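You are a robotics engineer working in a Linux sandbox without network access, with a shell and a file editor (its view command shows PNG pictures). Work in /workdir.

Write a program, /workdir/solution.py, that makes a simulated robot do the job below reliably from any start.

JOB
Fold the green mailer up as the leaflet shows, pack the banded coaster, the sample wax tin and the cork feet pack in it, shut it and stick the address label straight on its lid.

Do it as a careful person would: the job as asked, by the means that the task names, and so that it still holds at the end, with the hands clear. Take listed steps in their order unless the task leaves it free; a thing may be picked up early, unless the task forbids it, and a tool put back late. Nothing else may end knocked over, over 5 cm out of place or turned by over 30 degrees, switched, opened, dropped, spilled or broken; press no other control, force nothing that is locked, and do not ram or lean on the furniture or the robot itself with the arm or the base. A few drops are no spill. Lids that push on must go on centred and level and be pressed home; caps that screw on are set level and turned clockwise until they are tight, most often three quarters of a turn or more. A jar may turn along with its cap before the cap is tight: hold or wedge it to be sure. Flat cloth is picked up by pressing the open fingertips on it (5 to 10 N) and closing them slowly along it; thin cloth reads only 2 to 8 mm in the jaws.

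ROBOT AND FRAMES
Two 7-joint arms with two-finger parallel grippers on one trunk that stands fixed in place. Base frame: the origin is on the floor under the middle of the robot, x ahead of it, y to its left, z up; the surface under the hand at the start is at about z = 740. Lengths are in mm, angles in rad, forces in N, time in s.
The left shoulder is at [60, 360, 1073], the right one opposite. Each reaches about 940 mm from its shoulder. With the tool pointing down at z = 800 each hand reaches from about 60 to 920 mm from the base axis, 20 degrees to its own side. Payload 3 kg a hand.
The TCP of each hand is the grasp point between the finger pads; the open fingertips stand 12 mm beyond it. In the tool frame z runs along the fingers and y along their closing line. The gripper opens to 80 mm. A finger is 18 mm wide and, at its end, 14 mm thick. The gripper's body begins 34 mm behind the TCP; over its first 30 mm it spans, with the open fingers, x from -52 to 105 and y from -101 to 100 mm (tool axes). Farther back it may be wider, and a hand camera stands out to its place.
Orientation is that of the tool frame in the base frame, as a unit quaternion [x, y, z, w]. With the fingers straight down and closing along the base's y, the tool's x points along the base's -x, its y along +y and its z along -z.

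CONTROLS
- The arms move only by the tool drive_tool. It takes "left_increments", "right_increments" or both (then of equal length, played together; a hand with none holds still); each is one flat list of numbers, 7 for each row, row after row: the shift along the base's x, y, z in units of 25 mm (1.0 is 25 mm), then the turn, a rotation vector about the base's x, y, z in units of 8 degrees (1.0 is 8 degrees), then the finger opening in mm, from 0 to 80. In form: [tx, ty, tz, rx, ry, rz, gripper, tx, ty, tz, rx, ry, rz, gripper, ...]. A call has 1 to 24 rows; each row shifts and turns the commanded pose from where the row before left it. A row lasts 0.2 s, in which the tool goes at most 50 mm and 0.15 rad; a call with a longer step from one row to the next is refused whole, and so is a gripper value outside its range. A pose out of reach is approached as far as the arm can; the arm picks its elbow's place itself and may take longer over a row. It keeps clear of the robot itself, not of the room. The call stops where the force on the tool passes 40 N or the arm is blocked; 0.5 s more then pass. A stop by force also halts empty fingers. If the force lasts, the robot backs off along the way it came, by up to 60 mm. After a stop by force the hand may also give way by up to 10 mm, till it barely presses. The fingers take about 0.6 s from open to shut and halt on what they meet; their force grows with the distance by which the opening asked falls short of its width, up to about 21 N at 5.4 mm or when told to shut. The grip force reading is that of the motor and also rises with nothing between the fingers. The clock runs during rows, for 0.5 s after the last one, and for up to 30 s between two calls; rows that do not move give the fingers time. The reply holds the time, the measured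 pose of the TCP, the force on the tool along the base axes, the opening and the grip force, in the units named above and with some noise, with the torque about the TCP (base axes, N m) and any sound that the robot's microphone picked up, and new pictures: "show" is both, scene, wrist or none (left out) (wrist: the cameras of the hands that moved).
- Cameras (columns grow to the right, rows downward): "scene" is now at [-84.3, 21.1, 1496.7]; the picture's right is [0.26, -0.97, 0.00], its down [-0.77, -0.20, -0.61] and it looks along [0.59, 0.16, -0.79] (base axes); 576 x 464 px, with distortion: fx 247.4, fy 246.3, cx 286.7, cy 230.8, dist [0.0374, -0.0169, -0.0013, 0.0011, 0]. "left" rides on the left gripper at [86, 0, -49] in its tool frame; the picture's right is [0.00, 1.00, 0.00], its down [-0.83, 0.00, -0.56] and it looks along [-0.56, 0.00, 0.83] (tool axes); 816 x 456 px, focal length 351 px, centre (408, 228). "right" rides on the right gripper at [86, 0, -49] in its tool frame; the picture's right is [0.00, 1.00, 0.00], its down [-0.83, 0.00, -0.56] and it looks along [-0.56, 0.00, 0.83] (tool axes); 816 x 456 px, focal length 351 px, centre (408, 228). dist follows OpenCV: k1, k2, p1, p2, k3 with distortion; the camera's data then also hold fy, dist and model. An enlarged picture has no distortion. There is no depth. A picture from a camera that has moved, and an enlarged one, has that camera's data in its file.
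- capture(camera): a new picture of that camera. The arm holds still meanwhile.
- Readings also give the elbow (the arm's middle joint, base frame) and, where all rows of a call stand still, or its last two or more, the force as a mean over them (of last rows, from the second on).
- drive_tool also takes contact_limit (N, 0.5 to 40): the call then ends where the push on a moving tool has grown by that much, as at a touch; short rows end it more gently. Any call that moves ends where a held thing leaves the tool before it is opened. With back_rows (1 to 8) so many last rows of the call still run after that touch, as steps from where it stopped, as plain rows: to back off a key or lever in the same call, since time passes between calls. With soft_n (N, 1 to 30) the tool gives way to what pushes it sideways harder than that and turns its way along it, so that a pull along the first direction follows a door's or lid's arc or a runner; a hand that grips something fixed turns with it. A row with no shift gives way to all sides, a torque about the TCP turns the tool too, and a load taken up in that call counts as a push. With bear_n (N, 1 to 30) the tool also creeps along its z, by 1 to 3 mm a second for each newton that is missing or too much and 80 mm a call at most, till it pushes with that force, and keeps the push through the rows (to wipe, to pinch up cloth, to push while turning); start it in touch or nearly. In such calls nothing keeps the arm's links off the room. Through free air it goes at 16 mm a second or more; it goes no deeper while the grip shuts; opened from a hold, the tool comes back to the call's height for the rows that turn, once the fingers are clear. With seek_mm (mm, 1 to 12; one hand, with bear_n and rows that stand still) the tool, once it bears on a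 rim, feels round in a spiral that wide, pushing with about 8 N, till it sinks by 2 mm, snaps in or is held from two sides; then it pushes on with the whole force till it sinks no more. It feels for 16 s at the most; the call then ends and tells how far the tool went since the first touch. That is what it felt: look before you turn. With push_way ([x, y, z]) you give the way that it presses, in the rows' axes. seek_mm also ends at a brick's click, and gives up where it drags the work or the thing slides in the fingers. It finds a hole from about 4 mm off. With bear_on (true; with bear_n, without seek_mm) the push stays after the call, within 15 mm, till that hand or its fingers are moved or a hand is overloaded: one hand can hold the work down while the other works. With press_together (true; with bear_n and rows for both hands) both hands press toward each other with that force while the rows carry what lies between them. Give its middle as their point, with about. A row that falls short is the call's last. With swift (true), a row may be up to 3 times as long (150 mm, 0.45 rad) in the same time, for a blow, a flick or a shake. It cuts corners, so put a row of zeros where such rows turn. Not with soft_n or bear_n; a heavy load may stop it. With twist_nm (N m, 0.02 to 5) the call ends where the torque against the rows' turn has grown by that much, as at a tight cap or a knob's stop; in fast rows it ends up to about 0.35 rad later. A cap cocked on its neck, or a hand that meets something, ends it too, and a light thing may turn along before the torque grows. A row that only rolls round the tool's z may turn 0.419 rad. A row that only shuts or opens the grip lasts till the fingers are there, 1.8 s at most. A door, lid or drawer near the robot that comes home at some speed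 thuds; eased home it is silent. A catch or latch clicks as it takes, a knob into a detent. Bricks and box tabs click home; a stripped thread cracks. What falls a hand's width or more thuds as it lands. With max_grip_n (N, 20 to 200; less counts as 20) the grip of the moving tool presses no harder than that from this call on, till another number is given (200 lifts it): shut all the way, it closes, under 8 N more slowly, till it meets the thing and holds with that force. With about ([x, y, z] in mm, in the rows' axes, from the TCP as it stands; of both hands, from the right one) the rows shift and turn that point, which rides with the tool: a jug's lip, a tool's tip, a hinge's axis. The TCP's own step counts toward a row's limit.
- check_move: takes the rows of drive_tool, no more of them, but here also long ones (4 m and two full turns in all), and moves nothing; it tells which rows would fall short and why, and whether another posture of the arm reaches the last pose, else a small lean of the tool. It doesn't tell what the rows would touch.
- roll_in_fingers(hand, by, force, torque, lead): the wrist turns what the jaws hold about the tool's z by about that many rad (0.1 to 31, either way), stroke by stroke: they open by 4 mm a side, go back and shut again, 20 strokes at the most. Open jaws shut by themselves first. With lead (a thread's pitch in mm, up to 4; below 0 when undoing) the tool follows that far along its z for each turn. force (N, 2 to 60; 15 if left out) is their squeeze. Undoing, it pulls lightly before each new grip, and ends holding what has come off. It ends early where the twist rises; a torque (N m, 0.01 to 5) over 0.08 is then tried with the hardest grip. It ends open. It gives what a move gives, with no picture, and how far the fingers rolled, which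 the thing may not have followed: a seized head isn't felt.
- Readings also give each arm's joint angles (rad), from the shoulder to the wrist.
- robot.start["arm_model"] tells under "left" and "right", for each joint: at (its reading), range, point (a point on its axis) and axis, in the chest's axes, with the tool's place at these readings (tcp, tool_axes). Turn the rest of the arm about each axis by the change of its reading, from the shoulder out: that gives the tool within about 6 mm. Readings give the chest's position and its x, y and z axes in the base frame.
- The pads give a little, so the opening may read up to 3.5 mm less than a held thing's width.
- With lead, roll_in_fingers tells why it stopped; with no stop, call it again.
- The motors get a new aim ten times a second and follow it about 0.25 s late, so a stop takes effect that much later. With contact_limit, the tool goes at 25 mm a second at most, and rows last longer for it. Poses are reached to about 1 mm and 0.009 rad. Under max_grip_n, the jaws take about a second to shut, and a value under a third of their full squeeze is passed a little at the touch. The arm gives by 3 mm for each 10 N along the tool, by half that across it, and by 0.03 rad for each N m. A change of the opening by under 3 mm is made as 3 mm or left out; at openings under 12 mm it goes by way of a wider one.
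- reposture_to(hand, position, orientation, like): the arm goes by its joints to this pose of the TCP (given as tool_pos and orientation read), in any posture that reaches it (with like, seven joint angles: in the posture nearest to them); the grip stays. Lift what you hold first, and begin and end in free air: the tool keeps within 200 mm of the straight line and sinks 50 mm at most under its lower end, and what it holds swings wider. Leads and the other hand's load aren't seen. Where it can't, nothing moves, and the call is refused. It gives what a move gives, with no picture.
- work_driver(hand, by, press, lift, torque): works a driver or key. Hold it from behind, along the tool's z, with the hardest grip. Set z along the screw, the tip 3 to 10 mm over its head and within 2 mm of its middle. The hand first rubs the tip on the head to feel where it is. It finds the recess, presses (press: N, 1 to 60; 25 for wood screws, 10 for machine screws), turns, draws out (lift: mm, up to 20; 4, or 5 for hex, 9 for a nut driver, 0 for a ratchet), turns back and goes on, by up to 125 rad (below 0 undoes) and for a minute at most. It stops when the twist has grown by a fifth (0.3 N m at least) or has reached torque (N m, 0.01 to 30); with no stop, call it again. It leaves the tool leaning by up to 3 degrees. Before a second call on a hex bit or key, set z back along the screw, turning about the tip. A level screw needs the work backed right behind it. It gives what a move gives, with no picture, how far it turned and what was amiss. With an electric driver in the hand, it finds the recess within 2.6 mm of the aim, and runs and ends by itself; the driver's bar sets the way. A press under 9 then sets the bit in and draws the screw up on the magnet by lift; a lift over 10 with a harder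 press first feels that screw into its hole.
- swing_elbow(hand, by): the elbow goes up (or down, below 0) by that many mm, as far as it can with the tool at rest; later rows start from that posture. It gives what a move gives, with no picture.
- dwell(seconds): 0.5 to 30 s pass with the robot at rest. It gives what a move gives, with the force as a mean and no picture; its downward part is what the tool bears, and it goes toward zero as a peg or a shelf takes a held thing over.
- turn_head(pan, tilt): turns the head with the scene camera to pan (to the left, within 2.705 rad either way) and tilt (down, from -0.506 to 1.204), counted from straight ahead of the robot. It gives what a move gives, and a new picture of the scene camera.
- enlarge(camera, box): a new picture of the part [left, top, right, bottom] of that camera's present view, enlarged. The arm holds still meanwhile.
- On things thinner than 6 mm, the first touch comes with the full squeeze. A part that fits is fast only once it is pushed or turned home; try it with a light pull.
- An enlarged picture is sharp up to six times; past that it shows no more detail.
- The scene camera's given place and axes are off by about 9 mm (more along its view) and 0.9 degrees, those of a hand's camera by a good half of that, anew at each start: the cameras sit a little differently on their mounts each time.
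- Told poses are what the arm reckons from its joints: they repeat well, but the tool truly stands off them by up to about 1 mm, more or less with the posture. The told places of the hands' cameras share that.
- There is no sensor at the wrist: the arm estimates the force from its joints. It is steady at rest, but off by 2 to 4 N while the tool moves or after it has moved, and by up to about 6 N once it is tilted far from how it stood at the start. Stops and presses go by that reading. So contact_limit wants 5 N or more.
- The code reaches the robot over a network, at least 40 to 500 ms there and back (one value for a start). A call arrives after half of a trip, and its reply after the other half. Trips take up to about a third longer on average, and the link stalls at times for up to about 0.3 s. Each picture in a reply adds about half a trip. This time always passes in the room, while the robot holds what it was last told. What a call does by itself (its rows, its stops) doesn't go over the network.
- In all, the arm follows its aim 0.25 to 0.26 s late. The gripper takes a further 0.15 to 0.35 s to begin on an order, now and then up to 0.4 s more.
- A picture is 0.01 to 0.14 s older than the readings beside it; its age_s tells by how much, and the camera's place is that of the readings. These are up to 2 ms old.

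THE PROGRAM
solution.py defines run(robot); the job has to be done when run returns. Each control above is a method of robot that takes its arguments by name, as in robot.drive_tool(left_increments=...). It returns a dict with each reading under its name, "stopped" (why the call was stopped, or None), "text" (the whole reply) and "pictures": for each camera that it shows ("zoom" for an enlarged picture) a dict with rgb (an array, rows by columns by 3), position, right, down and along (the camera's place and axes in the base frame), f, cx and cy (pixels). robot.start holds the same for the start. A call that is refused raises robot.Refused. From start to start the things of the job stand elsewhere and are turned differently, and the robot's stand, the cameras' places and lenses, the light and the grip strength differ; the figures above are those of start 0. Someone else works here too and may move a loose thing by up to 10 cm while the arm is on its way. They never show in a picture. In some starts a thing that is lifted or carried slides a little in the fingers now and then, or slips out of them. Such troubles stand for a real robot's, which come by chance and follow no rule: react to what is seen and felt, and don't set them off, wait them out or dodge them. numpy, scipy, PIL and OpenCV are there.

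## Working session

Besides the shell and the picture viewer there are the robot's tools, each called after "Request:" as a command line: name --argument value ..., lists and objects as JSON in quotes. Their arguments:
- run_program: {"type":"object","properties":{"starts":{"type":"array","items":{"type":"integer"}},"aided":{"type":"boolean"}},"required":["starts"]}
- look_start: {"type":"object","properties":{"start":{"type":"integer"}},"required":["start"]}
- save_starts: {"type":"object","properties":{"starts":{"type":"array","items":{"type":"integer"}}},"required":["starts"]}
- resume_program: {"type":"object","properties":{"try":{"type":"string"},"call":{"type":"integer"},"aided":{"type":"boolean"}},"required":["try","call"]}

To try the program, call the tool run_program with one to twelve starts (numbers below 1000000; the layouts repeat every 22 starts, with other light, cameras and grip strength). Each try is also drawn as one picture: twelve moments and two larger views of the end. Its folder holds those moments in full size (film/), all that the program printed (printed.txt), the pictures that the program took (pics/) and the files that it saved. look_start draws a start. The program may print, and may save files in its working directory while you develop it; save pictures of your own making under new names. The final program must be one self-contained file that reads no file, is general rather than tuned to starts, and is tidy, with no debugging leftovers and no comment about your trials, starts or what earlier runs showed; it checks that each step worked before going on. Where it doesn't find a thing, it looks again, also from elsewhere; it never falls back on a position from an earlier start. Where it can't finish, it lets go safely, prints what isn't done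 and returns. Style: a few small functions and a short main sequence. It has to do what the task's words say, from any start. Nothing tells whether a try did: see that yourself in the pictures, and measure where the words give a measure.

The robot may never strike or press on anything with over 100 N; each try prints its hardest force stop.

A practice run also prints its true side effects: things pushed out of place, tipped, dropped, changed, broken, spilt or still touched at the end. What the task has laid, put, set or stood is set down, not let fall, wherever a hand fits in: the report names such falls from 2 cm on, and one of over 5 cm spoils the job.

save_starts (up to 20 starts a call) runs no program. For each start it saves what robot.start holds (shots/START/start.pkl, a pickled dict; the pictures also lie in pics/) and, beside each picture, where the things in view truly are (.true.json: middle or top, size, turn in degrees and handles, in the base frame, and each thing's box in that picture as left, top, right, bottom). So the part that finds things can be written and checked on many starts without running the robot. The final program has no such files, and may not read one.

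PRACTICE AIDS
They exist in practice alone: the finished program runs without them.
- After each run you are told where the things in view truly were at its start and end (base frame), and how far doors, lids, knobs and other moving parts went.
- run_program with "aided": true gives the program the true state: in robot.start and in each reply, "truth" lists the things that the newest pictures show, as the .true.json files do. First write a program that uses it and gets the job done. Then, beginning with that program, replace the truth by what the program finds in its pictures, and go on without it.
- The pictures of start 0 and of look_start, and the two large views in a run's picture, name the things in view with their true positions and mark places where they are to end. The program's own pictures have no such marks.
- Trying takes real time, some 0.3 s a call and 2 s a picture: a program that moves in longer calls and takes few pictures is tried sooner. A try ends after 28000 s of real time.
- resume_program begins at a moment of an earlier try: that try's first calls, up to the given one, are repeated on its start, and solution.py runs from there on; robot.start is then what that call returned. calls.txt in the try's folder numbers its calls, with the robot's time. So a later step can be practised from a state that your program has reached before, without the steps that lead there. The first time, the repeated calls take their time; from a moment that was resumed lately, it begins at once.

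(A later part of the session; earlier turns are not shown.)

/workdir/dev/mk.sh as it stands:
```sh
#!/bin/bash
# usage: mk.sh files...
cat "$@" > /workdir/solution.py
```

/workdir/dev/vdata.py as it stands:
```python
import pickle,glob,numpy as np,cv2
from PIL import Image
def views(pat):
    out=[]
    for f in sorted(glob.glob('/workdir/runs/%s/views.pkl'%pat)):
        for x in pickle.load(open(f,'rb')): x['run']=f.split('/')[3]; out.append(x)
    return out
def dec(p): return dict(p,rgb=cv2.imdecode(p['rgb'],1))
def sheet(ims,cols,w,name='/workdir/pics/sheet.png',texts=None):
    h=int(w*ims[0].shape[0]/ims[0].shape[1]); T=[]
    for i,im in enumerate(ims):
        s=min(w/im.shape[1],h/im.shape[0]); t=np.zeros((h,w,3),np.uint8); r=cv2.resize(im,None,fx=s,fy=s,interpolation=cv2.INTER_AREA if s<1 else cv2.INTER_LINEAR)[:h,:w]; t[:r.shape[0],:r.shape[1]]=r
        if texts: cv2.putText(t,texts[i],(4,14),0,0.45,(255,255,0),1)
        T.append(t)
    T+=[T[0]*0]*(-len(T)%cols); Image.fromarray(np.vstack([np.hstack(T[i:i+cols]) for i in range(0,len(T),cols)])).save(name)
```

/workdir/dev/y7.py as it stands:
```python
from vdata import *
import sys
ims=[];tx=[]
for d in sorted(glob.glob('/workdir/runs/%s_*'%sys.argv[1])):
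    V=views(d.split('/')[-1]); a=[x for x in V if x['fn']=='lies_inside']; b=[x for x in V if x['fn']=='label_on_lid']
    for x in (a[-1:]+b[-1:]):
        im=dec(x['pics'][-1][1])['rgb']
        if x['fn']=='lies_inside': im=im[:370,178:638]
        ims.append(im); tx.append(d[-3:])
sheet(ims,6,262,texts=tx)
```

Request:
run_program --starts '[322,323,324,325,326,327,328,329,330,334,341,343]'

```text
start 322: the program ran to its end; ended at 964 s after 503 calls; force stops 0; side effects: none; picture: runs/167_start322/film.png
truly, at the start (base frame, mm): green mailer middle [518.0, -19.0, 741.0], turned -67.0 degrees; banded coaster middle [526.0, 302.0, 791.0], turned -90.0 degrees; green mailer inside top [522.0, -17.0, 743.0], turned -67.0 degrees; sample wax tin middle [790.0, 237.0, 748.0], turned 50.0 degrees; cork feet pack middle [654.0, 314.0, 748.0], turned -114.0 degrees; address label middle [608.0, -381.0, 815.0], turned -75.0 degrees; green mailer right inner wall middle [599.0, -213.0, 741.0], turned to 0.0 degrees (shut 90.0, open 0.0); green mailer right wall top middle [585.0, -179.0, 741.0], turned to 0.0 degrees (shut 90.0, open 0.0); label feeder middle [633.0, -374.0, 777.0], turned -75.0 degrees; green mailer right outer wall middle [571.0, -145.0, 741.0], turned to 0.0 degrees (shut 90.0, open 0.0); green mailer right back ear middle [656.0, -101.0, 741.0], turned to 0.0 degrees (shut 90.0, open 0.0); coaster stand middle [526.0, 302.0, 748.0], turned -109.0 degrees; mailer leaflet middle [832.0, -398.0, 873.0], turned -90.0 degrees; green mailer right front ear middle [479.0, -175.0, 741.0], turned to -0.0 degrees (shut 90.0, open 0.0); green mailer right lid wing middle [743.0, -52.0, 741.0], turned to 0.0 degrees (shut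 90.0, open 0.0); green mailer back wall middle [608.0, 19.0, 741.0], turned to -0.0 degrees (shut 90.0, open 0.0)
truly, at the end (base frame, mm): green mailer middle [492.0, -24.0, 741.0], turned -89.0 degrees; address label middle [497.0, -24.0, 808.0], turned -89.0 degrees; rod pad middle [447.0, 700.0, 759.0], turned -90.0 degrees
truly, parts that move: green mailer right inner wall turns from 90 (shut) to 0 (open) degrees: 0 at the start, 0 to 130.8 on the way, 88.1 at the end; green mailer right wall top turns from 90 (shut) to 0 (open) degrees: 0 at the start, 0 to 95 on the way, 91.3 at the end; green mailer right outer wall turns from 90 (shut) to 0 (open) degrees: 0 at the start, -2 to 90.4 on the way, 89.6 at the end; green mailer right back ear turns from 90 (shut) to 0 (open) degrees: 0 at the start, 0 to 155.2 on the way, 89.6 at the end; green mailer right front ear turns from 90 (shut) to 0 (open) degrees: -0 at the start, -0 to 149 on the way, 89.6 at the end; green mailer right lid wing turns from 90 (shut) to 0 (open) degrees: 0 at the start, -1.5 to 152.3 on the way, 89.7 at the end; green mailer back wall turns from 90 (shut) to 0 (open) degrees: -0 at the start, -0 to 137 on the way, 90.7 at the end; green mailer lid turns from 90 (shut) to 0 (open) degrees: -0 at the start, -8.7 to 91.5 on the way, 91.4 at the end

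start 323: the program ran to its end; ended at 904 s after 501 calls; force stops 0; side effects: none; picture: runs/167_start323/film.png
truly, at the start (base frame, mm): green mailer middle [453.0, 106.0, 741.0], turned -80.0 degrees; banded coaster middle [520.0, 409.0, 791.0], turned -90.0 degrees; green mailer inside top [457.0, 107.0, 743.0], turned -80.0 degrees; sample wax tin middle [432.0, 490.0, 748.0], turned 0.0 degrees; cork feet pack middle [615.0, 517.0, 748.0], turned -43.0 degrees; address label middle [544.0, -291.0, 815.0], turned -96.0 degrees; green mailer right lid wing middle [665.0, 24.0, 741.0], turned to 0.0 degrees (shut 90.0, open 0.0); green mailer right back ear middle [570.0, -4.0, 741.0], turned to 0.0 degrees (shut 90.0, open 0.0); green mailer left inner wall middle [417.0, 313.0, 741.0], turned to 0.0 degrees (shut 90.0, open 0.0); green mailer left wall top middle [423.0, 277.0, 741.0], turned to 0.0 degrees (shut 90.0, open 0.0); mailer leaflet middle [752.0, -298.0, 873.0], turned -90.0 degrees; coaster stand middle [520.0, 409.0, 748.0], turned -120.0 degrees; green mailer left outer wall middle [430.0, 241.0, 741.0], turned to 0.0 degrees (shut 90.0, open 0.0); green mailer right wall top middle [483.0, -65.0, 741.0], turned to 0.0 degrees (shut 90.0, open 0.0); green mailer right inner wall middle [490.0, -101.0, 741.0], turned to 0.0 degrees (shut 90.0, open 0.0); green mailer lid middle [644.0, 140.0, 741.0], turned to -0.0 degrees (shut 90.0, open 0.0)
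truly, at the end (base frame, mm): green mailer middle [517.0, 49.0, 741.0], turned -89.0 degrees; address label middle [519.0, 49.0, 808.0], turned -90.0 degrees; rod pad middle [397.0, 800.0, 759.0], turned -90.0 degrees; coaster stand middle [520.0, 409.0, 748.0], turned -120.0 degrees
truly, parts that move: green mailer right lid wing turns from 90 (shut) to 0 (open) degrees: 0 at the start, -1.4 to 152.9 on the way, 89.1 at the end; green mailer right back ear turns from 90 (shut) to 0 (open) degrees: 0 at the start, 0 to 155 on the way, 89.6 at the end; green mailer left inner wall turns from 90 (shut) to 0 (open) degrees: 0 at the start, -0.1 to 106.6 on the way, 90 at the end; green mailer left wall top turns from 90 (shut) to 0 (open) degrees: 0 at the start, -0.1 to 98.5 on the way, 89.4 at the end; green mailer left outer wall turns from 90 (shut) to 0 (open) degrees: 0 at the start, -0.7 to 90.4 on the way, 89.6 at the end; green mailer right wall top turns from 90 (shut) to 0 (open) degrees: 0 at the start, 0 to 94.9 on the way, 91.3 at the end; green mailer right inner wall turns from 90 (shut) to 0 (open) degrees: 0 at the start, 0 to 127 on the way, 88.1 at the end; green mailer lid turns from 90 (shut) to 0 (open) degrees: -0 at the start, -9 to 91.5 on the way, 91.5 at the end

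start 324: the program ran to its end; ended at 898 s after 492 calls; force stops 0; side effects: none; picture: runs/167_start324/film.png
truly, at the start (base frame, mm): green mailer middle [417.0, -18.0, 741.0], turned -68.0 degrees; banded coaster middle [380.0, 313.0, 791.0], turned 0.0 degrees; green mailer inside top [420.0, -16.0, 743.0], turned -68.0 degrees; sample wax tin middle [555.0, 348.0, 748.0], turned 22.0 degrees; cork feet pack middle [561.0, 254.0, 748.0], turned -22.0 degrees; address label middle [425.0, -403.0, 815.0], turned -76.0 degrees; green mailer right inner wall middle [496.0, -212.0, 741.0], turned to 0.0 degrees (shut 90.0, open 0.0); green mailer right wall top middle [482.0, -179.0, 741.0], turned to 0.0 degrees (shut 90.0, open 0.0); green mailer right back ear middle [554.0, -101.0, 741.0], turned to 0.0 degrees (shut 90.0, open 0.0); green mailer right outer wall middle [468.0, -145.0, 741.0], turned to 0.0 degrees (shut 90.0, open 0.0); mailer leaflet middle [732.0, -398.0, 873.0], turned -90.0 degrees; green mailer left lid wing middle [553.0, 164.0, 741.0], turned to 0.0 degrees (shut 90.0, open 0.0); green mailer right lid wing middle [641.0, -53.0, 741.0], turned to 0.0 degrees (shut 90.0, open 0.0); label feeder middle [451.0, -396.0, 777.0], turned -76.0 degrees; coaster stand middle [380.0, 313.0, 748.0], turned -115.0 degrees; green mailer left back ear middle [457.0, 138.0, 741.0], turned to 0.0 degrees (shut 90.0, open 0.0)
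truly, at the end (base frame, mm): green mailer middle [473.0, -21.0, 741.0], turned -90.0 degrees; address label middle [472.0, -21.0, 808.0], turned -90.0 degrees; rod pad middle [347.0, 700.0, 759.0], turned -90.0 degrees; label feeder middle [451.0, -396.0, 777.0], turned -76.0 degrees; small gauge middle [507.0, 698.0, 768.0], turned -90.0 degrees; nut board middle [437.0, 758.0, 750.0], turned -90.0 degrees
truly, parts that move: green mailer right inner wall turns from 90 (shut) to 0 (open) degrees: 0 at the start, 0 to 134 on the way, 94 at the end; green mailer right wall top turns from 90 (shut) to 0 (open) degrees: 0 at the start, 0 to 88.9 on the way, 85.4 at the end; green mailer right back ear turns from 90 (shut) to 0 (open) degrees: 0 at the start, -0.1 to 155.3 on the way, 89.6 at the end; green mailer right outer wall turns from 90 (shut) to 0 (open) degrees: 0 at the start, -1.6 to 90.4 on the way, 89.6 at the end; green mailer left lid wing turns from 90 (shut) to 0 (open) degrees: 0 at the start, -1.1 to 150.7 on the way, 89.1 at the end; green mailer right lid wing turns from 90 (shut) to 0 (open) degrees: 0 at the start, -1.9 to 148.4 on the way, 89.1 at the end; green mailer left back ear turns from 90 (shut) to 0 (open) degrees: 0 at the start, 0 to 153.7 on the way, 89.6 at the end; green mailer right front ear turns from 90 (shut) to 0 (open) degrees: -0 at the start, -0 to 150.2 on the way, 89.6 at the end

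start 325: the program ran to its end; ended at 1040 s after 506 calls; force stops 0; side effects: none; picture: runs/167_start325/film.png
truly, at the start (base frame, mm): green mailer middle [462.0, 85.0, 741.0], turned -79.0 degrees; banded coaster middle [580.0, 380.0, 791.0], turned -90.0 degrees; green mailer inside top [466.0, 86.0, 743.0], turned -79.0 degrees; sample wax tin middle [648.0, 497.0, 748.0], turned -39.0 degrees; cork feet pack middle [694.0, 353.0, 748.0], turned 112.0 degrees; address label middle [489.0, -304.0, 815.0], turned -71.0 degrees; rod pad middle [397.0, 800.0, 759.0], turned -90.0 degrees; green mailer right wall top middle [495.0, -86.0, 741.0], turned to 0.0 degrees (shut 90.0, open 0.0); green mailer right outer wall middle [488.0, -49.0, 741.0], turned to 0.0 degrees (shut 90.0, open 0.0); green mailer right inner wall middle [502.0, -121.0, 741.0], turned to 0.0 degrees (shut 90.0, open 0.0); green mailer right front ear middle [392.0, -60.0, 741.0], turned to -0.0 degrees (shut 90.0, open 0.0); green mailer right back ear middle [581.0, -23.0, 741.0], turned to 0.0 degrees (shut 90.0, open 0.0); label feeder middle [514.0, -295.0, 777.0], turned -71.0 degrees; green mailer front wall middle [366.0, 66.0, 741.0], turned to 0.0 degrees (shut 90.0, open 0.0); nut board middle [487.0, 858.0, 750.0], turned -90.0 degrees; green mailer back wall middle [558.0, 104.0, 741.0], turned to -0.0 degrees (shut 90.0, open 0.0)
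truly, at the end (base frame, mm): green mailer middle [523.0, 54.0, 741.0], turned -89.0 degrees; address label middle [525.0, 55.0, 808.0], turned -89.0 degrees; rod pad middle [397.0, 800.0, 759.0], turned -90.0 degrees
truly, parts that move: green mailer right wall top turns from 90 (shut) to 0 (open) degrees: 0 at the start, -0.1 to 91.8 on the way, 88 at the end; green mailer right outer wall turns from 90 (shut) to 0 (open) degrees: 0 at the start, -2.6 to 90.5 on the way, 89.6 at the end; green mailer right inner wall turns from 90 (shut) to 0 (open) degrees: 0 at the start, 0 to 129.6 on the way, 91.3 at the end; green mailer right front ear turns from 90 (shut) to 0 (open) degrees: -0 at the start, -0 to 147.7 on the way, 89.6 at the end; green mailer right back ear turns from 90 (shut) to 0 (open) degrees: 0 at the start, 0 to 156 on the way, 89.6 at the end; green mailer front wall turns from 90 (shut) to 0 (open) degrees: 0 at the start, -25.9 to 121.4 on the way, 89.4 at the end; green mailer back wall turns from 90 (shut) to 0 (open) degrees: -0 at the start, -0 to 137.4 on the way, 90.6 at the end; green mailer right lid wing turns from 90 (shut) to 0 (open) degrees: 0 at the start, -1.4 to 151.5 on the way, 89.1 at the end

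start 326: the program ran to its end; ended at 1096 s after 538 calls; force stops 1, the hardest at 40 N; side effects: none; picture: runs/167_start326/film.png
truly, at the start (base frame, mm): green mailer middle [550.0, 120.0, 741.0], turned -106.0 degrees; banded coaster middle [477.0, 417.0, 791.0], turned 0.0 degrees; green mailer inside top [554.0, 119.0, 743.0], turned -106.0 degrees; sample wax tin middle [652.0, 508.0, 748.0], turned -14.0 degrees; cork feet pack middle [754.0, 317.0, 748.0], turned 21.0 degrees; address label middle [422.0, -256.0, 815.0], turned -113.0 degrees; green mailer right back ear middle [608.0, -30.0, 741.0], turned to 0.0 degrees (shut 90.0, open 0.0); green mailer right lid wing middle [706.0, -45.0, 741.0], turned to 0.0 degrees (shut 90.0, open 0.0); green mailer right outer wall middle [513.0, -12.0, 741.0], turned to 0.0 degrees (shut 90.0, open 0.0); green mailer back wall middle [644.0, 94.0, 741.0], turned to -0.0 degrees (shut 90.0, open 0.0); green mailer right wall top middle [504.0, -47.0, 741.0], turned to 0.0 degrees (shut 90.0, open 0.0); coaster stand middle [477.0, 417.0, 748.0], turned -53.0 degrees; green mailer lid middle [737.0, 68.0, 741.0], turned to -0.0 degrees (shut 90.0, open 0.0); green mailer right inner wall middle [494.0, -82.0, 741.0], turned to 0.0 degrees (shut 90.0, open 0.0); green mailer right front ear middle [423.0, 22.0, 741.0], turned to -0.0 degrees (shut 90.0, open 0.0); green mailer left inner wall middle [607.0, 322.0, 741.0], turned to 0.0 degrees (shut 90.0, open 0.0)
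truly, at the end (base frame, mm): green mailer middle [528.0, 55.0, 741.0], turned -90.0 degrees; address label middle [532.0, 55.0, 808.0], turned -89.0 degrees; coaster stand middle [477.0, 417.0, 748.0], turned -53.0 degrees; rod pad middle [397.0, 800.0, 759.0], turned -90.0 degrees
truly, parts that move: green mailer right back ear turns from 90 (shut) to 0 (open) degrees: 0 at the start, 0 to 155.4 on the way, 89.6 at the end; green mailer right lid wing turns from 90 (shut) to 0 (open) degrees: 0 at the start, -1.4 to 150.7 on the way, 89.1 at the end; green mailer right outer wall turns from 90 (shut) to 0 (open) degrees: 0 at the start, -2.5 to 90.4 on the way, 89.6 at the end; green mailer back wall turns from 90 (shut) to 0 (open) degrees: -0 at the start, -0 to 137.4 on the way, 90.6 at the end; green mailer right wall top turns from 90 (shut) to 0 (open) degrees: 0 at the start, 0 to 89.6 on the way, 86.1 at the end; green mailer lid turns from 90 (shut) to 0 (open) degrees: -0 at the start, -9.7 to 91.5 on the way, 91.5 at the end; green mailer right inner wall turns from 90 (shut) to 0 (open) degrees: 0 at the start, 0 to 131.5 on the way, 93.3 at the end; green mailer right front ear turns from 90 (shut) to 0 (open) degrees: -0 at the start, -0 to 149.3 on the way, 89.6 at the end

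start 327: the program ran to its end; ended at 923 s after 522 calls; force stops 0; side effects: none; picture: runs/167_start327/film.png
truly, at the start (base frame, mm): green mailer middle [448.0, -34.0, 741.0], turned -96.0 degrees; banded coaster middle [451.0, 292.0, 791.0], turned 0.0 degrees; green mailer inside top [452.0, -34.0, 743.0], turned -96.0 degrees; sample wax tin middle [772.0, 320.0, 748.0], turned -174.0 degrees; cork feet pack middle [693.0, 400.0, 748.0], turned 179.0 degrees; address label middle [542.0, -414.0, 815.0], turned -73.0 degrees; coaster stand middle [451.0, 292.0, 748.0], turned -89.0 degrees; green mailer left inner wall middle [470.0, 175.0, 741.0], turned to 0.0 degrees (shut 90.0, open 0.0); green mailer left wall top middle [467.0, 139.0, 741.0], turned to 0.0 degrees (shut 90.0, open 0.0); green mailer left back ear middle [557.0, 84.0, 741.0], turned to 0.0 degrees (shut 90.0, open 0.0); green mailer left outer wall middle [463.0, 102.0, 741.0], turned to 0.0 degrees (shut 90.0, open 0.0); green mailer right lid wing middle [629.0, -171.0, 741.0], turned to 0.0 degrees (shut 90.0, open 0.0); green mailer right back ear middle [530.0, -172.0, 741.0], turned to 0.0 degrees (shut 90.0, open 0.0); green mailer lid middle [640.0, -55.0, 741.0], turned to -0.0 degrees (shut 90.0, open 0.0); green mailer left lid wing middle [654.0, 62.0, 741.0], turned to 0.0 degrees (shut 90.0, open 0.0); green mailer back wall middle [545.0, -44.0, 741.0], turned to -0.0 degrees (shut 90.0, open 0.0)
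truly, at the end (base frame, mm): green mailer middle [494.0, -26.0, 741.0], turned -89.0 degrees; banded coaster middle [499.0, -59.0, 749.0], turned -89.0 degrees; green mailer inside top [498.0, -26.0, 743.0], turned -89.0 degrees; sample wax tin middle [504.0, -53.0, 763.0], turned -113.0 degrees; cork feet pack middle [494.0, 33.0, 751.0], turned -179.0 degrees; address label middle [492.0, -26.0, 808.0], turned -90.0 degrees; rod pad middle [397.0, 700.0, 759.0], turned -90.0 degrees; small gauge middle [557.0, 698.0, 768.0], turned -90.0 degrees; label feeder middle [568.0, -406.0, 777.0], turned -73.0 degrees
truly, parts that move: green mailer left inner wall turns from 90 (shut) to 0 (open) degrees: 0 at the start, 0 to 105.8 on the way, 89.9 at the end; green mailer left wall top turns from 90 (shut) to 0 (open) degrees: 0 at the start, 0 to 98.4 on the way, 89.5 at the end; green mailer left back ear turns from 90 (shut) to 0 (open) degrees: 0 at the start, 0 to 153.6 on the way, 89.6 at the end; green mailer left outer wall turns from 90 (shut) to 0 (open) degrees: 0 at the start, -0.8 to 90.4 on the way, 89.6 at the end; green mailer right lid wing turns from 90 (shut) to 0 (open) degrees: 0 at the start, -1.4 to 149.6 on the way, 89.1 at the end; green mailer right back ear turns from 90 (shut) to 0 (open) degrees: 0 at the start, 0 to 155.2 on the way, 89.6 at the end; green mailer lid turns from 90 (shut) to 0 (open) degrees: -0 at the start, -10.4 to 91.5 on the way, 91.5 at the end; green mailer left lid wing turns from 90 (shut) to 0 (open) degrees: 0 at the start, -1 to 151.2 on the way, 89.1 at the end

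start 328: the program ran to its end; ended at 1077 s after 539 calls; force stops 0; side effects: none; picture: runs/167_start328/film.png
truly, at the start (base frame, mm): green mailer middle [538.0, 107.0, 741.0], turned -89.0 degrees; banded coaster middle [514.0, 466.0, 791.0], turned -90.0 degrees; green mailer inside top [542.0, 107.0, 743.0], turned -89.0 degrees; sample wax tin middle [715.0, 392.0, 748.0], turned -175.0 degrees; cork feet pack middle [634.0, 436.0, 748.0], turned -119.0 degrees; address label middle [542.0, -256.0, 815.0], turned -79.0 degrees; green mailer right front ear middle [443.0, -24.0, 741.0], turned to -0.0 degrees (shut 90.0, open 0.0); green mailer right outer wall middle [540.0, -30.0, 741.0], turned to 0.0 degrees (shut 90.0, open 0.0); green mailer right wall top middle [540.0, -67.0, 741.0], turned to 0.0 degrees (shut 90.0, open 0.0); green mailer right inner wall middle [541.0, -104.0, 741.0], turned to 0.0 degrees (shut 90.0, open 0.0); green mailer right back ear middle [636.0, -21.0, 741.0], turned to 0.0 degrees (shut 90.0, open 0.0); green mailer front wall middle [440.0, 105.0, 741.0], turned to 0.0 degrees (shut 90.0, open 0.0); label feeder middle [567.0, -251.0, 777.0], turned -79.0 degrees; coaster stand middle [514.0, 466.0, 748.0], turned -74.0 degrees; green mailer back wall middle [635.0, 108.0, 741.0], turned to -0.0 degrees (shut 90.0, open 0.0); green mailer left inner wall middle [534.0, 317.0, 741.0], turned to 0.0 degrees (shut 90.0, open 0.0)
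truly, at the end (base frame, mm): green mailer middle [523.0, 58.0, 741.0], turned -89.0 degrees; address label middle [524.0, 59.0, 808.0], turned -89.0 degrees; coaster stand middle [514.0, 466.0, 748.0], turned -74.0 degrees; rod pad middle [397.0, 800.0, 759.0], turned -90.0 degrees
truly, parts that move: green mailer right front ear turns from 90 (shut) to 0 (open) degrees: -0 at the start, -0.1 to 150.8 on the way, 89.6 at the end; green mailer right outer wall turns from 90 (shut) to 0 (open) degrees: 0 at the start, -2.3 to 90.4 on the way, 89.6 at the end; green mailer right wall top turns from 90 (shut) to 0 (open) degrees: 0 at the start, 0 to 89 on the way, 85 at the end; green mailer right inner wall turns from 90 (shut) to 0 (open) degrees: 0 at the start, 0 to 125.9 on the way, 94.4 at the end; green mailer right back ear turns from 90 (shut) to 0 (open) degrees: 0 at the start, 0 to 155.6 on the way, 89.6 at the end; green mailer front wall turns from 90 (shut) to 0 (open) degrees: 0 at the start, -26.4 to 120.6 on the way, 89.4 at the end; green mailer back wall turns from 90 (shut) to 0 (open) degrees: -0 at the start, -0 to 137.3 on the way, 90.6 at the end; green mailer left inner wall turns from 90 (shut) to 0 (open) degrees: 0 at the start, 0 to 104.8 on the way, 89.9 at the end

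start 329: the program ran to its end; ended at 999 s after 494 calls; force stops 0; side effects: none; picture: runs/167_start329/film.png
truly, at the start (base frame, mm): green mailer middle [444.0, -21.0, 741.0], turned -79.0 degrees; banded coaster middle [414.0, 353.0, 791.0], turned -90.0 degrees; green mailer inside top [448.0, -20.0, 743.0], turned -79.0 degrees; sample wax tin middle [574.0, 345.0, 748.0], turned 170.0 degrees; cork feet pack middle [681.0, 352.0, 748.0], turned -23.0 degrees; address label middle [485.0, -379.0, 815.0], turned -106.0 degrees; coaster stand middle [414.0, 353.0, 748.0], turned -104.0 degrees; green mailer right back ear middle [562.0, -129.0, 741.0], turned to 0.0 degrees (shut 90.0, open 0.0); green mailer right outer wall middle [469.0, -155.0, 741.0], turned to 0.0 degrees (shut 90.0, open 0.0); green mailer right wall top middle [476.0, -192.0, 741.0], turned to 0.0 degrees (shut 90.0, open 0.0); green mailer right inner wall middle [483.0, -227.0, 741.0], turned to 0.0 degrees (shut 90.0, open 0.0); green mailer back wall middle [540.0, -2.0, 741.0], turned to -0.0 degrees (shut 90.0, open 0.0); green mailer right lid wing middle [657.0, -99.0, 741.0], turned to 0.0 degrees (shut 90.0, open 0.0); green mailer right front ear middle [373.0, -165.0, 741.0], turned to -0.0 degrees (shut 90.0, open 0.0); green mailer lid middle [634.0, 15.0, 741.0], turned to -0.0 degrees (shut 90.0, open 0.0); green mailer left inner wall middle [404.0, 186.0, 741.0], turned to 0.0 degrees (shut 90.0, open 0.0)
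truly, at the end (base frame, mm): green mailer middle [482.0, -4.0, 741.0], turned -89.0 degrees; address label middle [480.0, -3.0, 808.0], turned -89.0 degrees; rod pad middle [347.0, 700.0, 759.0], turned -90.0 degrees; small gauge middle [507.0, 698.0, 768.0], turned -90.0 degrees; label feeder middle [510.0, -386.0, 777.0], turned -106.0 degrees; coaster stand middle [414.0, 353.0, 748.0], turned -104.0 degrees; nut board middle [437.0, 758.0, 750.0], turned -90.0 degrees
truly, parts that move: green mailer right back ear turns from 90 (shut) to 0 (open) degrees: 0 at the start, 0 to 154.8 on the way, 89.6 at the end; green mailer right outer wall turns from 90 (shut) to 0 (open) degrees: 0 at the start, -0.6 to 90.4 on the way, 89.6 at the end; green mailer right wall top turns from 90 (shut) to 0 (open) degrees: 0 at the start, 0 to 94.3 on the way, 90.3 at the end; green mailer right inner wall turns from 90 (shut) to 0 (open) degrees: 0 at the start, 0 to 131.8 on the way, 89.1 at the end; green mailer back wall turns from 90 (shut) to 0 (open) degrees: -0 at the start, -0 to 135.4 on the way, 90.7 at the end; green mailer right lid wing turns from 90 (shut) to 0 (open) degrees: 0 at the start, -1.4 to 150.5 on the way, 89.1 at the end; green mailer right front ear turns from 90 (shut) to 0 (open) degrees: -0 at the start, -0 to 147 on the way, 89.6 at the end; green mailer lid turns from 90 (shut) to 0 (open) degrees: -0 at the start, -9 to 91.5 on the way, 91.5 at the end

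start 330: the program ran to its end; ended at 889 s after 491 calls; force stops 0; side effects: none; picture: runs/167_start330/film.png
truly, at the start (base frame, mm): green mailer middle [469.0, 180.0, 741.0], turned -64.0 degrees; banded coaster middle [320.0, 432.0, 791.0], turned -90.0 degrees; green mailer inside top [472.0, 182.0, 743.0], turned -64.0 degrees; sample wax tin middle [639.0, 539.0, 748.0], turned -21.0 degrees; cork feet pack middle [426.0, 490.0, 748.0], turned -139.0 degrees; address label middle [408.0, -210.0, 815.0], turned -100.0 degrees; green mailer right outer wall middle [530.0, 57.0, 741.0], turned to 0.0 degrees (shut 90.0, open 0.0); green mailer right front ear middle [440.0, 22.0, 741.0], turned to -0.0 degrees (shut 90.0, open 0.0); green mailer right wall top middle [546.0, 24.0, 741.0], turned to 0.0 degrees (shut 90.0, open 0.0); coaster stand middle [320.0, 432.0, 748.0], turned -54.0 degrees; green mailer front wall middle [382.0, 137.0, 741.0], turned to 0.0 degrees (shut 90.0, open 0.0); green mailer right inner wall middle [562.0, -8.0, 741.0], turned to 0.0 degrees (shut 90.0, open 0.0); green mailer left inner wall middle [376.0, 368.0, 741.0], turned to 0.0 degrees (shut 90.0, open 0.0); green mailer right back ear middle [612.0, 107.0, 741.0], turned to 0.0 degrees (shut 90.0, open 0.0); green mailer back wall middle [556.0, 223.0, 741.0], turned to -0.0 degrees (shut 90.0, open 0.0); green mailer left wall top middle [392.0, 336.0, 741.0], turned to 0.0 degrees (shut 90.0, open 0.0)
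truly, at the end (base frame, mm): green mailer middle [489.0, 89.0, 741.0], turned -95.0 degrees; address label middle [487.0, 89.0, 808.0], turned -94.0 degrees; coaster stand middle [320.0, 432.0, 748.0], turned -54.0 degrees
truly, parts that move: green mailer right outer wall turns from 90 (shut) to 0 (open) degrees: 0 at the start, -2.6 to 90.4 on the way, 89.6 at the end; green mailer right front ear turns from 90 (shut) to 0 (open) degrees: -0 at the start, -0 to 150 on the way, 89.6 at the end; green mailer right wall top turns from 90 (shut) to 0 (open) degrees: 0 at the start, 0 to 97.6 on the way, 89.2 at the end; green mailer front wall turns from 90 (shut) to 0 (open) degrees: 0 at the start, -26.7 to 121.2 on the way, 89.4 at the end; green mailer right inner wall turns from 90 (shut) to 0 (open) degrees: 0 at the start, 0 to 108.2 on the way, 90.2 at the end; green mailer left inner wall turns from 90 (shut) to 0 (open) degrees: 0 at the start, 0 to 109.6 on the way, 87.9 at the end; green mailer right back ear turns from 90 (shut) to 0 (open) degrees: 0 at the start, 0 to 154.4 on the way, 89.6 at the end; green mailer back wall turns from 90 (shut) to 0 (open) degrees: -0 at the start, -0 to 137.8 on the way, 90.8 at the end

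start 334: the program ran to its end; ended at 1118 s after 496 calls; force stops 1, the hardest at 40 N; side effects: none; picture: runs/167_start334/film.png
truly, at the start (base frame, mm): green mailer middle [387.0, 52.0, 741.0], turned -81.0 degrees; banded coaster middle [392.0, 387.0, 791.0], turned -90.0 degrees; green mailer inside top [391.0, 52.0, 743.0], turned -81.0 degrees; sample wax tin middle [553.0, 413.0, 748.0], turned 11.0 degrees; cork feet pack middle [515.0, 297.0, 748.0], turned 0.0 degrees; address label middle [443.0, -344.0, 815.0], turned -120.0 degrees; coaster stand middle [392.0, 387.0, 748.0], turned -64.0 degrees; green mailer right outer wall middle [409.0, -83.0, 741.0], turned to 0.0 degrees (shut 90.0, open 0.0); green mailer left inner wall middle [354.0, 259.0, 741.0], turned to 0.0 degrees (shut 90.0, open 0.0); green mailer right wall top middle [415.0, -120.0, 741.0], turned to 0.0 degrees (shut 90.0, open 0.0); green mailer left back ear middle [462.0, 194.0, 741.0], turned to 0.0 degrees (shut 90.0, open 0.0); green mailer left wall top middle [359.0, 223.0, 741.0], turned to 0.0 degrees (shut 90.0, open 0.0); green mailer right inner wall middle [421.0, -156.0, 741.0], turned to 0.0 degrees (shut 90.0, open 0.0); green mailer right front ear middle [313.0, -91.0, 741.0], turned to -0.0 degrees (shut 90.0, open 0.0); green mailer right back ear middle [503.0, -60.0, 741.0], turned to 0.0 degrees (shut 90.0, open 0.0); green mailer left outer wall middle [365.0, 187.0, 741.0], turned to 0.0 degrees (shut 90.0, open 0.0)
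truly, at the end (base frame, mm): green mailer middle [490.0, 19.0, 741.0], turned -90.0 degrees; address label middle [489.0, 19.0, 808.0], turned -89.0 degrees; small gauge middle [457.0, 748.0, 768.0], turned -90.0 degrees; coaster stand middle [392.0, 387.0, 748.0], turned -64.0 degrees; label feeder middle [466.0, -357.0, 777.0], turned -120.0 degrees
truly, parts that move: green mailer right outer wall turns from 90 (shut) to 0 (open) degrees: 0 at the start, -0.3 to 90.4 on the way, 89.6 at the end; green mailer left inner wall turns from 90 (shut) to 0 (open) degrees: 0 at the start, 0 to 106.7 on the way, 90.1 at the end; green mailer right wall top turns from 90 (shut) to 0 (open) degrees: 0 at the start, 0 to 91.6 on the way, 88.2 at the end; green mailer left back ear turns from 90 (shut) to 0 (open) degrees: 0 at the start, 0 to 153.2 on the way, 89.6 at the end; green mailer left wall top turns from 90 (shut) to 0 (open) degrees: 0 at the start, 0 to 98.6 on the way, 89.3 at the end; green mailer right inner wall turns from 90 (shut) to 0 (open) degrees: 0 at the start, 0 to 130.5 on the way, 91.2 at the end; green mailer right front ear turns from 90 (shut) to 0 (open) degrees: -0 at the start, -0 to 149.3 on the way, 89.6 at the end; green mailer right back ear turns from 90 (shut) to 0 (open) degrees: 0 at the start, 0 to 155.7 on the way, 89.6 at the end

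start 341: the program ran to its end; ended at 949 s after 516 calls; force stops 0; side effects: none; picture: runs/167_start341/film.png
truly, at the start (base frame, mm): green mailer middle [512.0, -66.0, 741.0], turned -75.0 degrees; banded coaster middle [560.0, 291.0, 791.0], turned -90.0 degrees; green mailer inside top [516.0, -65.0, 743.0], turned -75.0 degrees; sample wax tin middle [700.0, 230.0, 748.0], turned 117.0 degrees; cork feet pack middle [837.0, 168.0, 748.0], turned -4.0 degrees; address label middle [531.0, -405.0, 815.0], turned -114.0 degrees; green mailer right front ear middle [453.0, -216.0, 741.0], turned to -0.0 degrees (shut 90.0, open 0.0); green mailer right outer wall middle [548.0, -199.0, 741.0], turned to 0.0 degrees (shut 90.0, open 0.0); green mailer right wall top middle [557.0, -234.0, 741.0], turned to 0.0 degrees (shut 90.0, open 0.0); green mailer front wall middle [418.0, -92.0, 741.0], turned to 0.0 degrees (shut 90.0, open 0.0); green mailer right inner wall middle [567.0, -269.0, 741.0], turned to 0.0 degrees (shut 90.0, open 0.0); green mailer right back ear middle [638.0, -166.0, 741.0], turned to 0.0 degrees (shut 90.0, open 0.0); coaster stand middle [560.0, 291.0, 748.0], turned -65.0 degrees; green mailer back wall middle [606.0, -41.0, 741.0], turned to -0.0 degrees (shut 90.0, open 0.0); green mailer left inner wall middle [458.0, 137.0, 741.0], turned to 0.0 degrees (shut 90.0, open 0.0); label feeder middle [555.0, -415.0, 777.0], turned -114.0 degrees
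truly, at the end (base frame, mm): green mailer middle [515.0, -37.0, 741.0], turned -90.0 degrees; address label middle [512.0, -36.0, 808.0], turned -90.0 degrees; rod pad middle [447.0, 650.0, 759.0], turned -90.0 degrees; label feeder middle [555.0, -416.0, 777.0], turned -114.0 degrees
truly, parts that move: green mailer right front ear turns from 90 (shut) to 0 (open) degrees: -0 at the start, -0 to 149.3 on the way, 89.6 at the end; green mailer right outer wall turns from 90 (shut) to 0 (open) degrees: 0 at the start, -2.7 to 90.4 on the way, 89.6 at the end; green mailer right wall top turns from 90 (shut) to 0 (open) degrees: 0 at the start, 0 to 94.9 on the way, 91.2 at the end; green mailer front wall turns from 90 (shut) to 0 (open) degrees: 0 at the start, -26.1 to 120.7 on the way, 89.4 at the end; green mailer right inner wall turns from 90 (shut) to 0 (open) degrees: 0 at the start, 0 to 132 on the way, 88.2 at the end; green mailer right back ear turns from 90 (shut) to 0 (open) degrees: 0 at the start, 0 to 155.1 on the way, 89.6 at the end; green mailer back wall turns from 90 (shut) to 0 (open) degrees: -0 at the start, -0 to 137.7 on the way, 90.6 at the end; green mailer left inner wall turns from 90 (shut) to 0 (open) degrees: 0 at the start, -4.5 to 106.3 on the way, 90.1 at the end

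start 343: the program ran to its end; ended at 1151 s after 515 calls; force stops 0; side effects: none; picture: runs/167_start343/film.png
truly, at the start (base frame, mm): green mailer middle [472.0, 161.0, 741.0], turned -78.0 degrees; banded coaster middle [383.0, 439.0, 791.0], turned -90.0 degrees; green mailer inside top [476.0, 162.0, 743.0], turned -78.0 degrees; sample wax tin middle [758.0, 398.0, 748.0], turned 2.0 degrees; cork feet pack middle [570.0, 418.0, 748.0], turned -51.0 degrees; address label middle [464.0, -275.0, 815.0], turned -66.0 degrees; green mailer right inner wall middle [514.0, -45.0, 741.0], turned to 0.0 degrees (shut 90.0, open 0.0); green mailer right wall top middle [507.0, -9.0, 741.0], turned to 0.0 degrees (shut 90.0, open 0.0); green mailer right outer wall middle [500.0, 27.0, 741.0], turned to 0.0 degrees (shut 90.0, open 0.0); green mailer right front ear middle [404.0, 15.0, 741.0], turned to -0.0 degrees (shut 90.0, open 0.0); green mailer right back ear middle [592.0, 54.0, 741.0], turned to 0.0 degrees (shut 90.0, open 0.0); label feeder middle [488.0, -265.0, 777.0], turned -66.0 degrees; coaster stand middle [383.0, 439.0, 748.0], turned -75.0 degrees; green mailer front wall middle [377.0, 141.0, 741.0], turned to 0.0 degrees (shut 90.0, open 0.0); green mailer left inner wall middle [429.0, 367.0, 741.0], turned to 0.0 degrees (shut 90.0, open 0.0); green mailer right lid wing middle [686.0, 86.0, 741.0], turned to 0.0 degrees (shut 90.0, open 0.0)
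truly, at the end (base frame, mm): green mailer middle [471.0, -16.0, 741.0], turned -89.0 degrees; address label middle [470.0, -17.0, 808.0], turned -89.0 degrees; coaster stand middle [383.0, 439.0, 748.0], turned -75.0 degrees
truly, parts that move: green mailer right inner wall turns from 90 (shut) to 0 (open) degrees: 0 at the start, 0 to 108.9 on the way, 90.6 at the end; green mailer right wall top turns from 90 (shut) to 0 (open) degrees: 0 at the start, -0.1 to 96.7 on the way, 88.7 at the end; green mailer right outer wall turns from 90 (shut) to 0 (open) degrees: 0 at the start, -1.5 to 90.4 on the way, 89.6 at the end; green mailer right front ear turns from 90 (shut) to 0 (open) degrees: -0 at the start, -0.1 to 150.2 on the way, 89.6 at the end; green mailer right back ear turns from 90 (shut) to 0 (open) degrees: 0 at the start, 0 to 154.2 on the way, 89.6 at the end; green mailer front wall turns from 90 (shut) to 0 (open) degrees: 0 at the start, -24.9 to 120.9 on the way, 89.4 at the end; green mailer left inner wall turns from 90 (shut) to 0 (open) degrees: 0 at the start, 0 to 101.8 on the way, 89.3 at the end; green mailer right lid wing turns from 90 (shut) to 0 (open) degrees: 0 at the start, -1.4 to 150.7 on the way, 89.1 at the end
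```

```bash
cd /workdir; cat mk.sh; ./mk.sh final; wc -l solution.py; python3 dev/unused.py; awk 'length>120' solution.py | wc -l; grep -H -E "^(Trouble|Not done|CLINGS|STILL)" runs/167_*/log.txt; cd dev; python3 y7.py 167
```

```text
#!/bin/bash
# usage: mk.sh [extra files]  (dev build);  mk.sh final
cd /workdir/src
if [ "$1" = final ]; then cat a_base.py b_model.py b_eyes.py c_steps.py > /workdir/solution.py; else cat a_base.py b_model.py b_eyes.py c_steps.py hook.py "$@" > /workdir/solution.py; fi
python3 -m py_compile /workdir/solution.py
1715 solution.py
182 [(33, 'fit_mailer'), (32, 'edges'), (25, 'locate'), (23, 'survey'), (23, 'search'), (23, 'best_grip'), (22, 'put_coaster'), (21, 'swing_lid'), (21, 'best_place'), (19, 'together')]
0
runs/167_start322/log.txt:STILL False [0.08]
runs/167_start323/log.txt:STILL False [0.1]
runs/167_start324/log.txt:STILL False [0.01]
runs/167_start325/log.txt:STILL False [0.05]
runs/167_start326/log.txt:Trouble: the back ear is not folded far enough
runs/167_start326/log.txt:STILL False [0.18]
runs/167_start327/log.txt:Trouble: a move was stopped: stopped (left hand): the held thing left the tool; the commanded pose is now the measured one
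runs/167_start327/log.txt:STILL False [0.11]
runs/167_start328/log.txt:Trouble: the tin is not in the fingers
runs/167_start328/log.txt:Trouble: a move was stopped: stopped in row 6 (left hand): the held thing left the tool; the commanded pose is now the measured one
runs/167_start328/log.txt:STILL False [0.14]
runs/167_start329/log.txt:STILL False [0.06]
runs/167_start330/log.txt:STILL False [0.07]
runs/167_start334/log.txt:STILL False [0.08]
runs/167_start341/log.txt:Trouble: the tin is not where it was
runs/167_start341/log.txt:STILL False [0.14]
runs/167_start343/log.txt:STILL False [0.05]
```

View /workdir/pics/sheet.png

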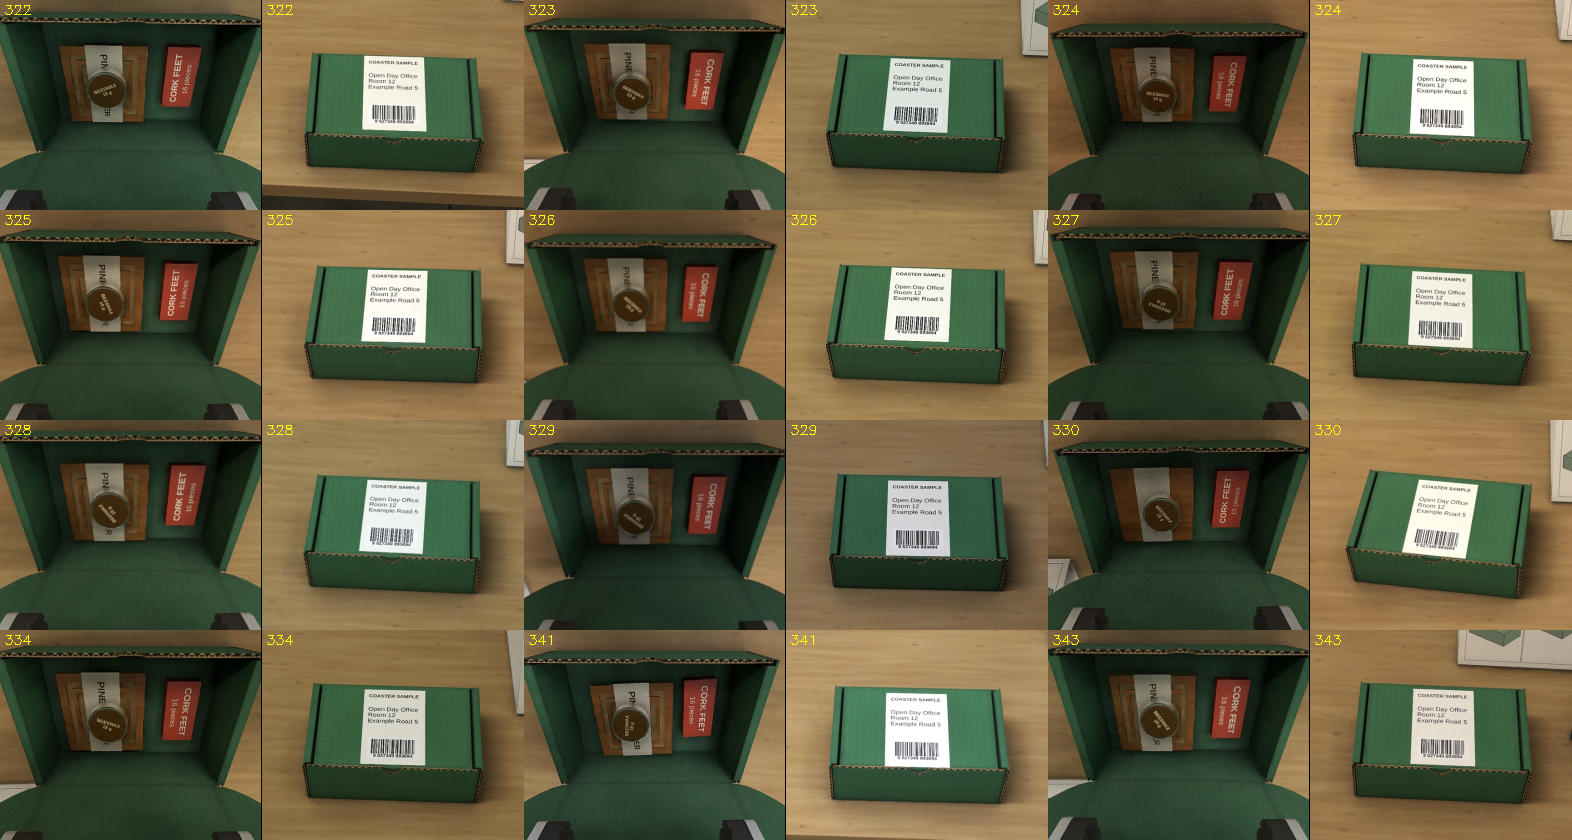

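```bash
cd /workdir; grep -n -i -E "start[0-9]|trial|earlier run|debug|TODO|open\(|np\.save|imwrite|truth" solution.py | head; sed -n 1,60p solution.py
```

```text
"""Fold the green mailer, pack it, shut it and stick the label on.

Lengths are in mm and angles in degrees. The mailer's frame has its origin under the middle of
the base, u to the robot's right, v toward the lid and z up. Most steps are written for the
right hand and are mirrored in u for the left one. A pose is (TCP, tool axes, finger opening).
"""
import re
from collections import namedtuple
from contextlib import suppress
from functools import lru_cache
from itertools import product

import cv2
import numpy as np
from scipy.spatial.transform import Rotation

LEFT, RIGHT = -1, 1
HAND = {LEFT: 'left', RIGHT: 'right'}
TABLE = 740.0
CLEAR = 1080.0
UP, DOWN, OUT, FRONT = (0, 0, 1), (0, 0, -1), (1, 0, 0), (0, -1, 0)
STILL = [(None, None, None)]


class Snag(Exception):
    """A step did not go as it should."""


# ---------------------------------------------------------------- geometry

def vec(*parts):
    return np.array(parts, float)


def unit(v):
    return np.asarray(v, float) / np.linalg.norm(v)


def sin(angle):
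    return np.sin(np.radians(angle))


def cos(angle):
    return np.cos(np.radians(angle))


def rot(axis, angle):
    return Rotation.from_rotvec(unit(axis) * np.radians(angle)).as_matrix()


def axes(z, x):
    """Tool axes with the fingers along z and the camera on the side of x."""
    z = unit(z)
    x = unit(x - z * np.dot(x, z))
    return np.column_stack([x, np.cross(z, x), z])


def along(dip):
    """The direction toward the lid that dips by this angle."""
    return vec(0, cos(dip), -sin(dip))
```

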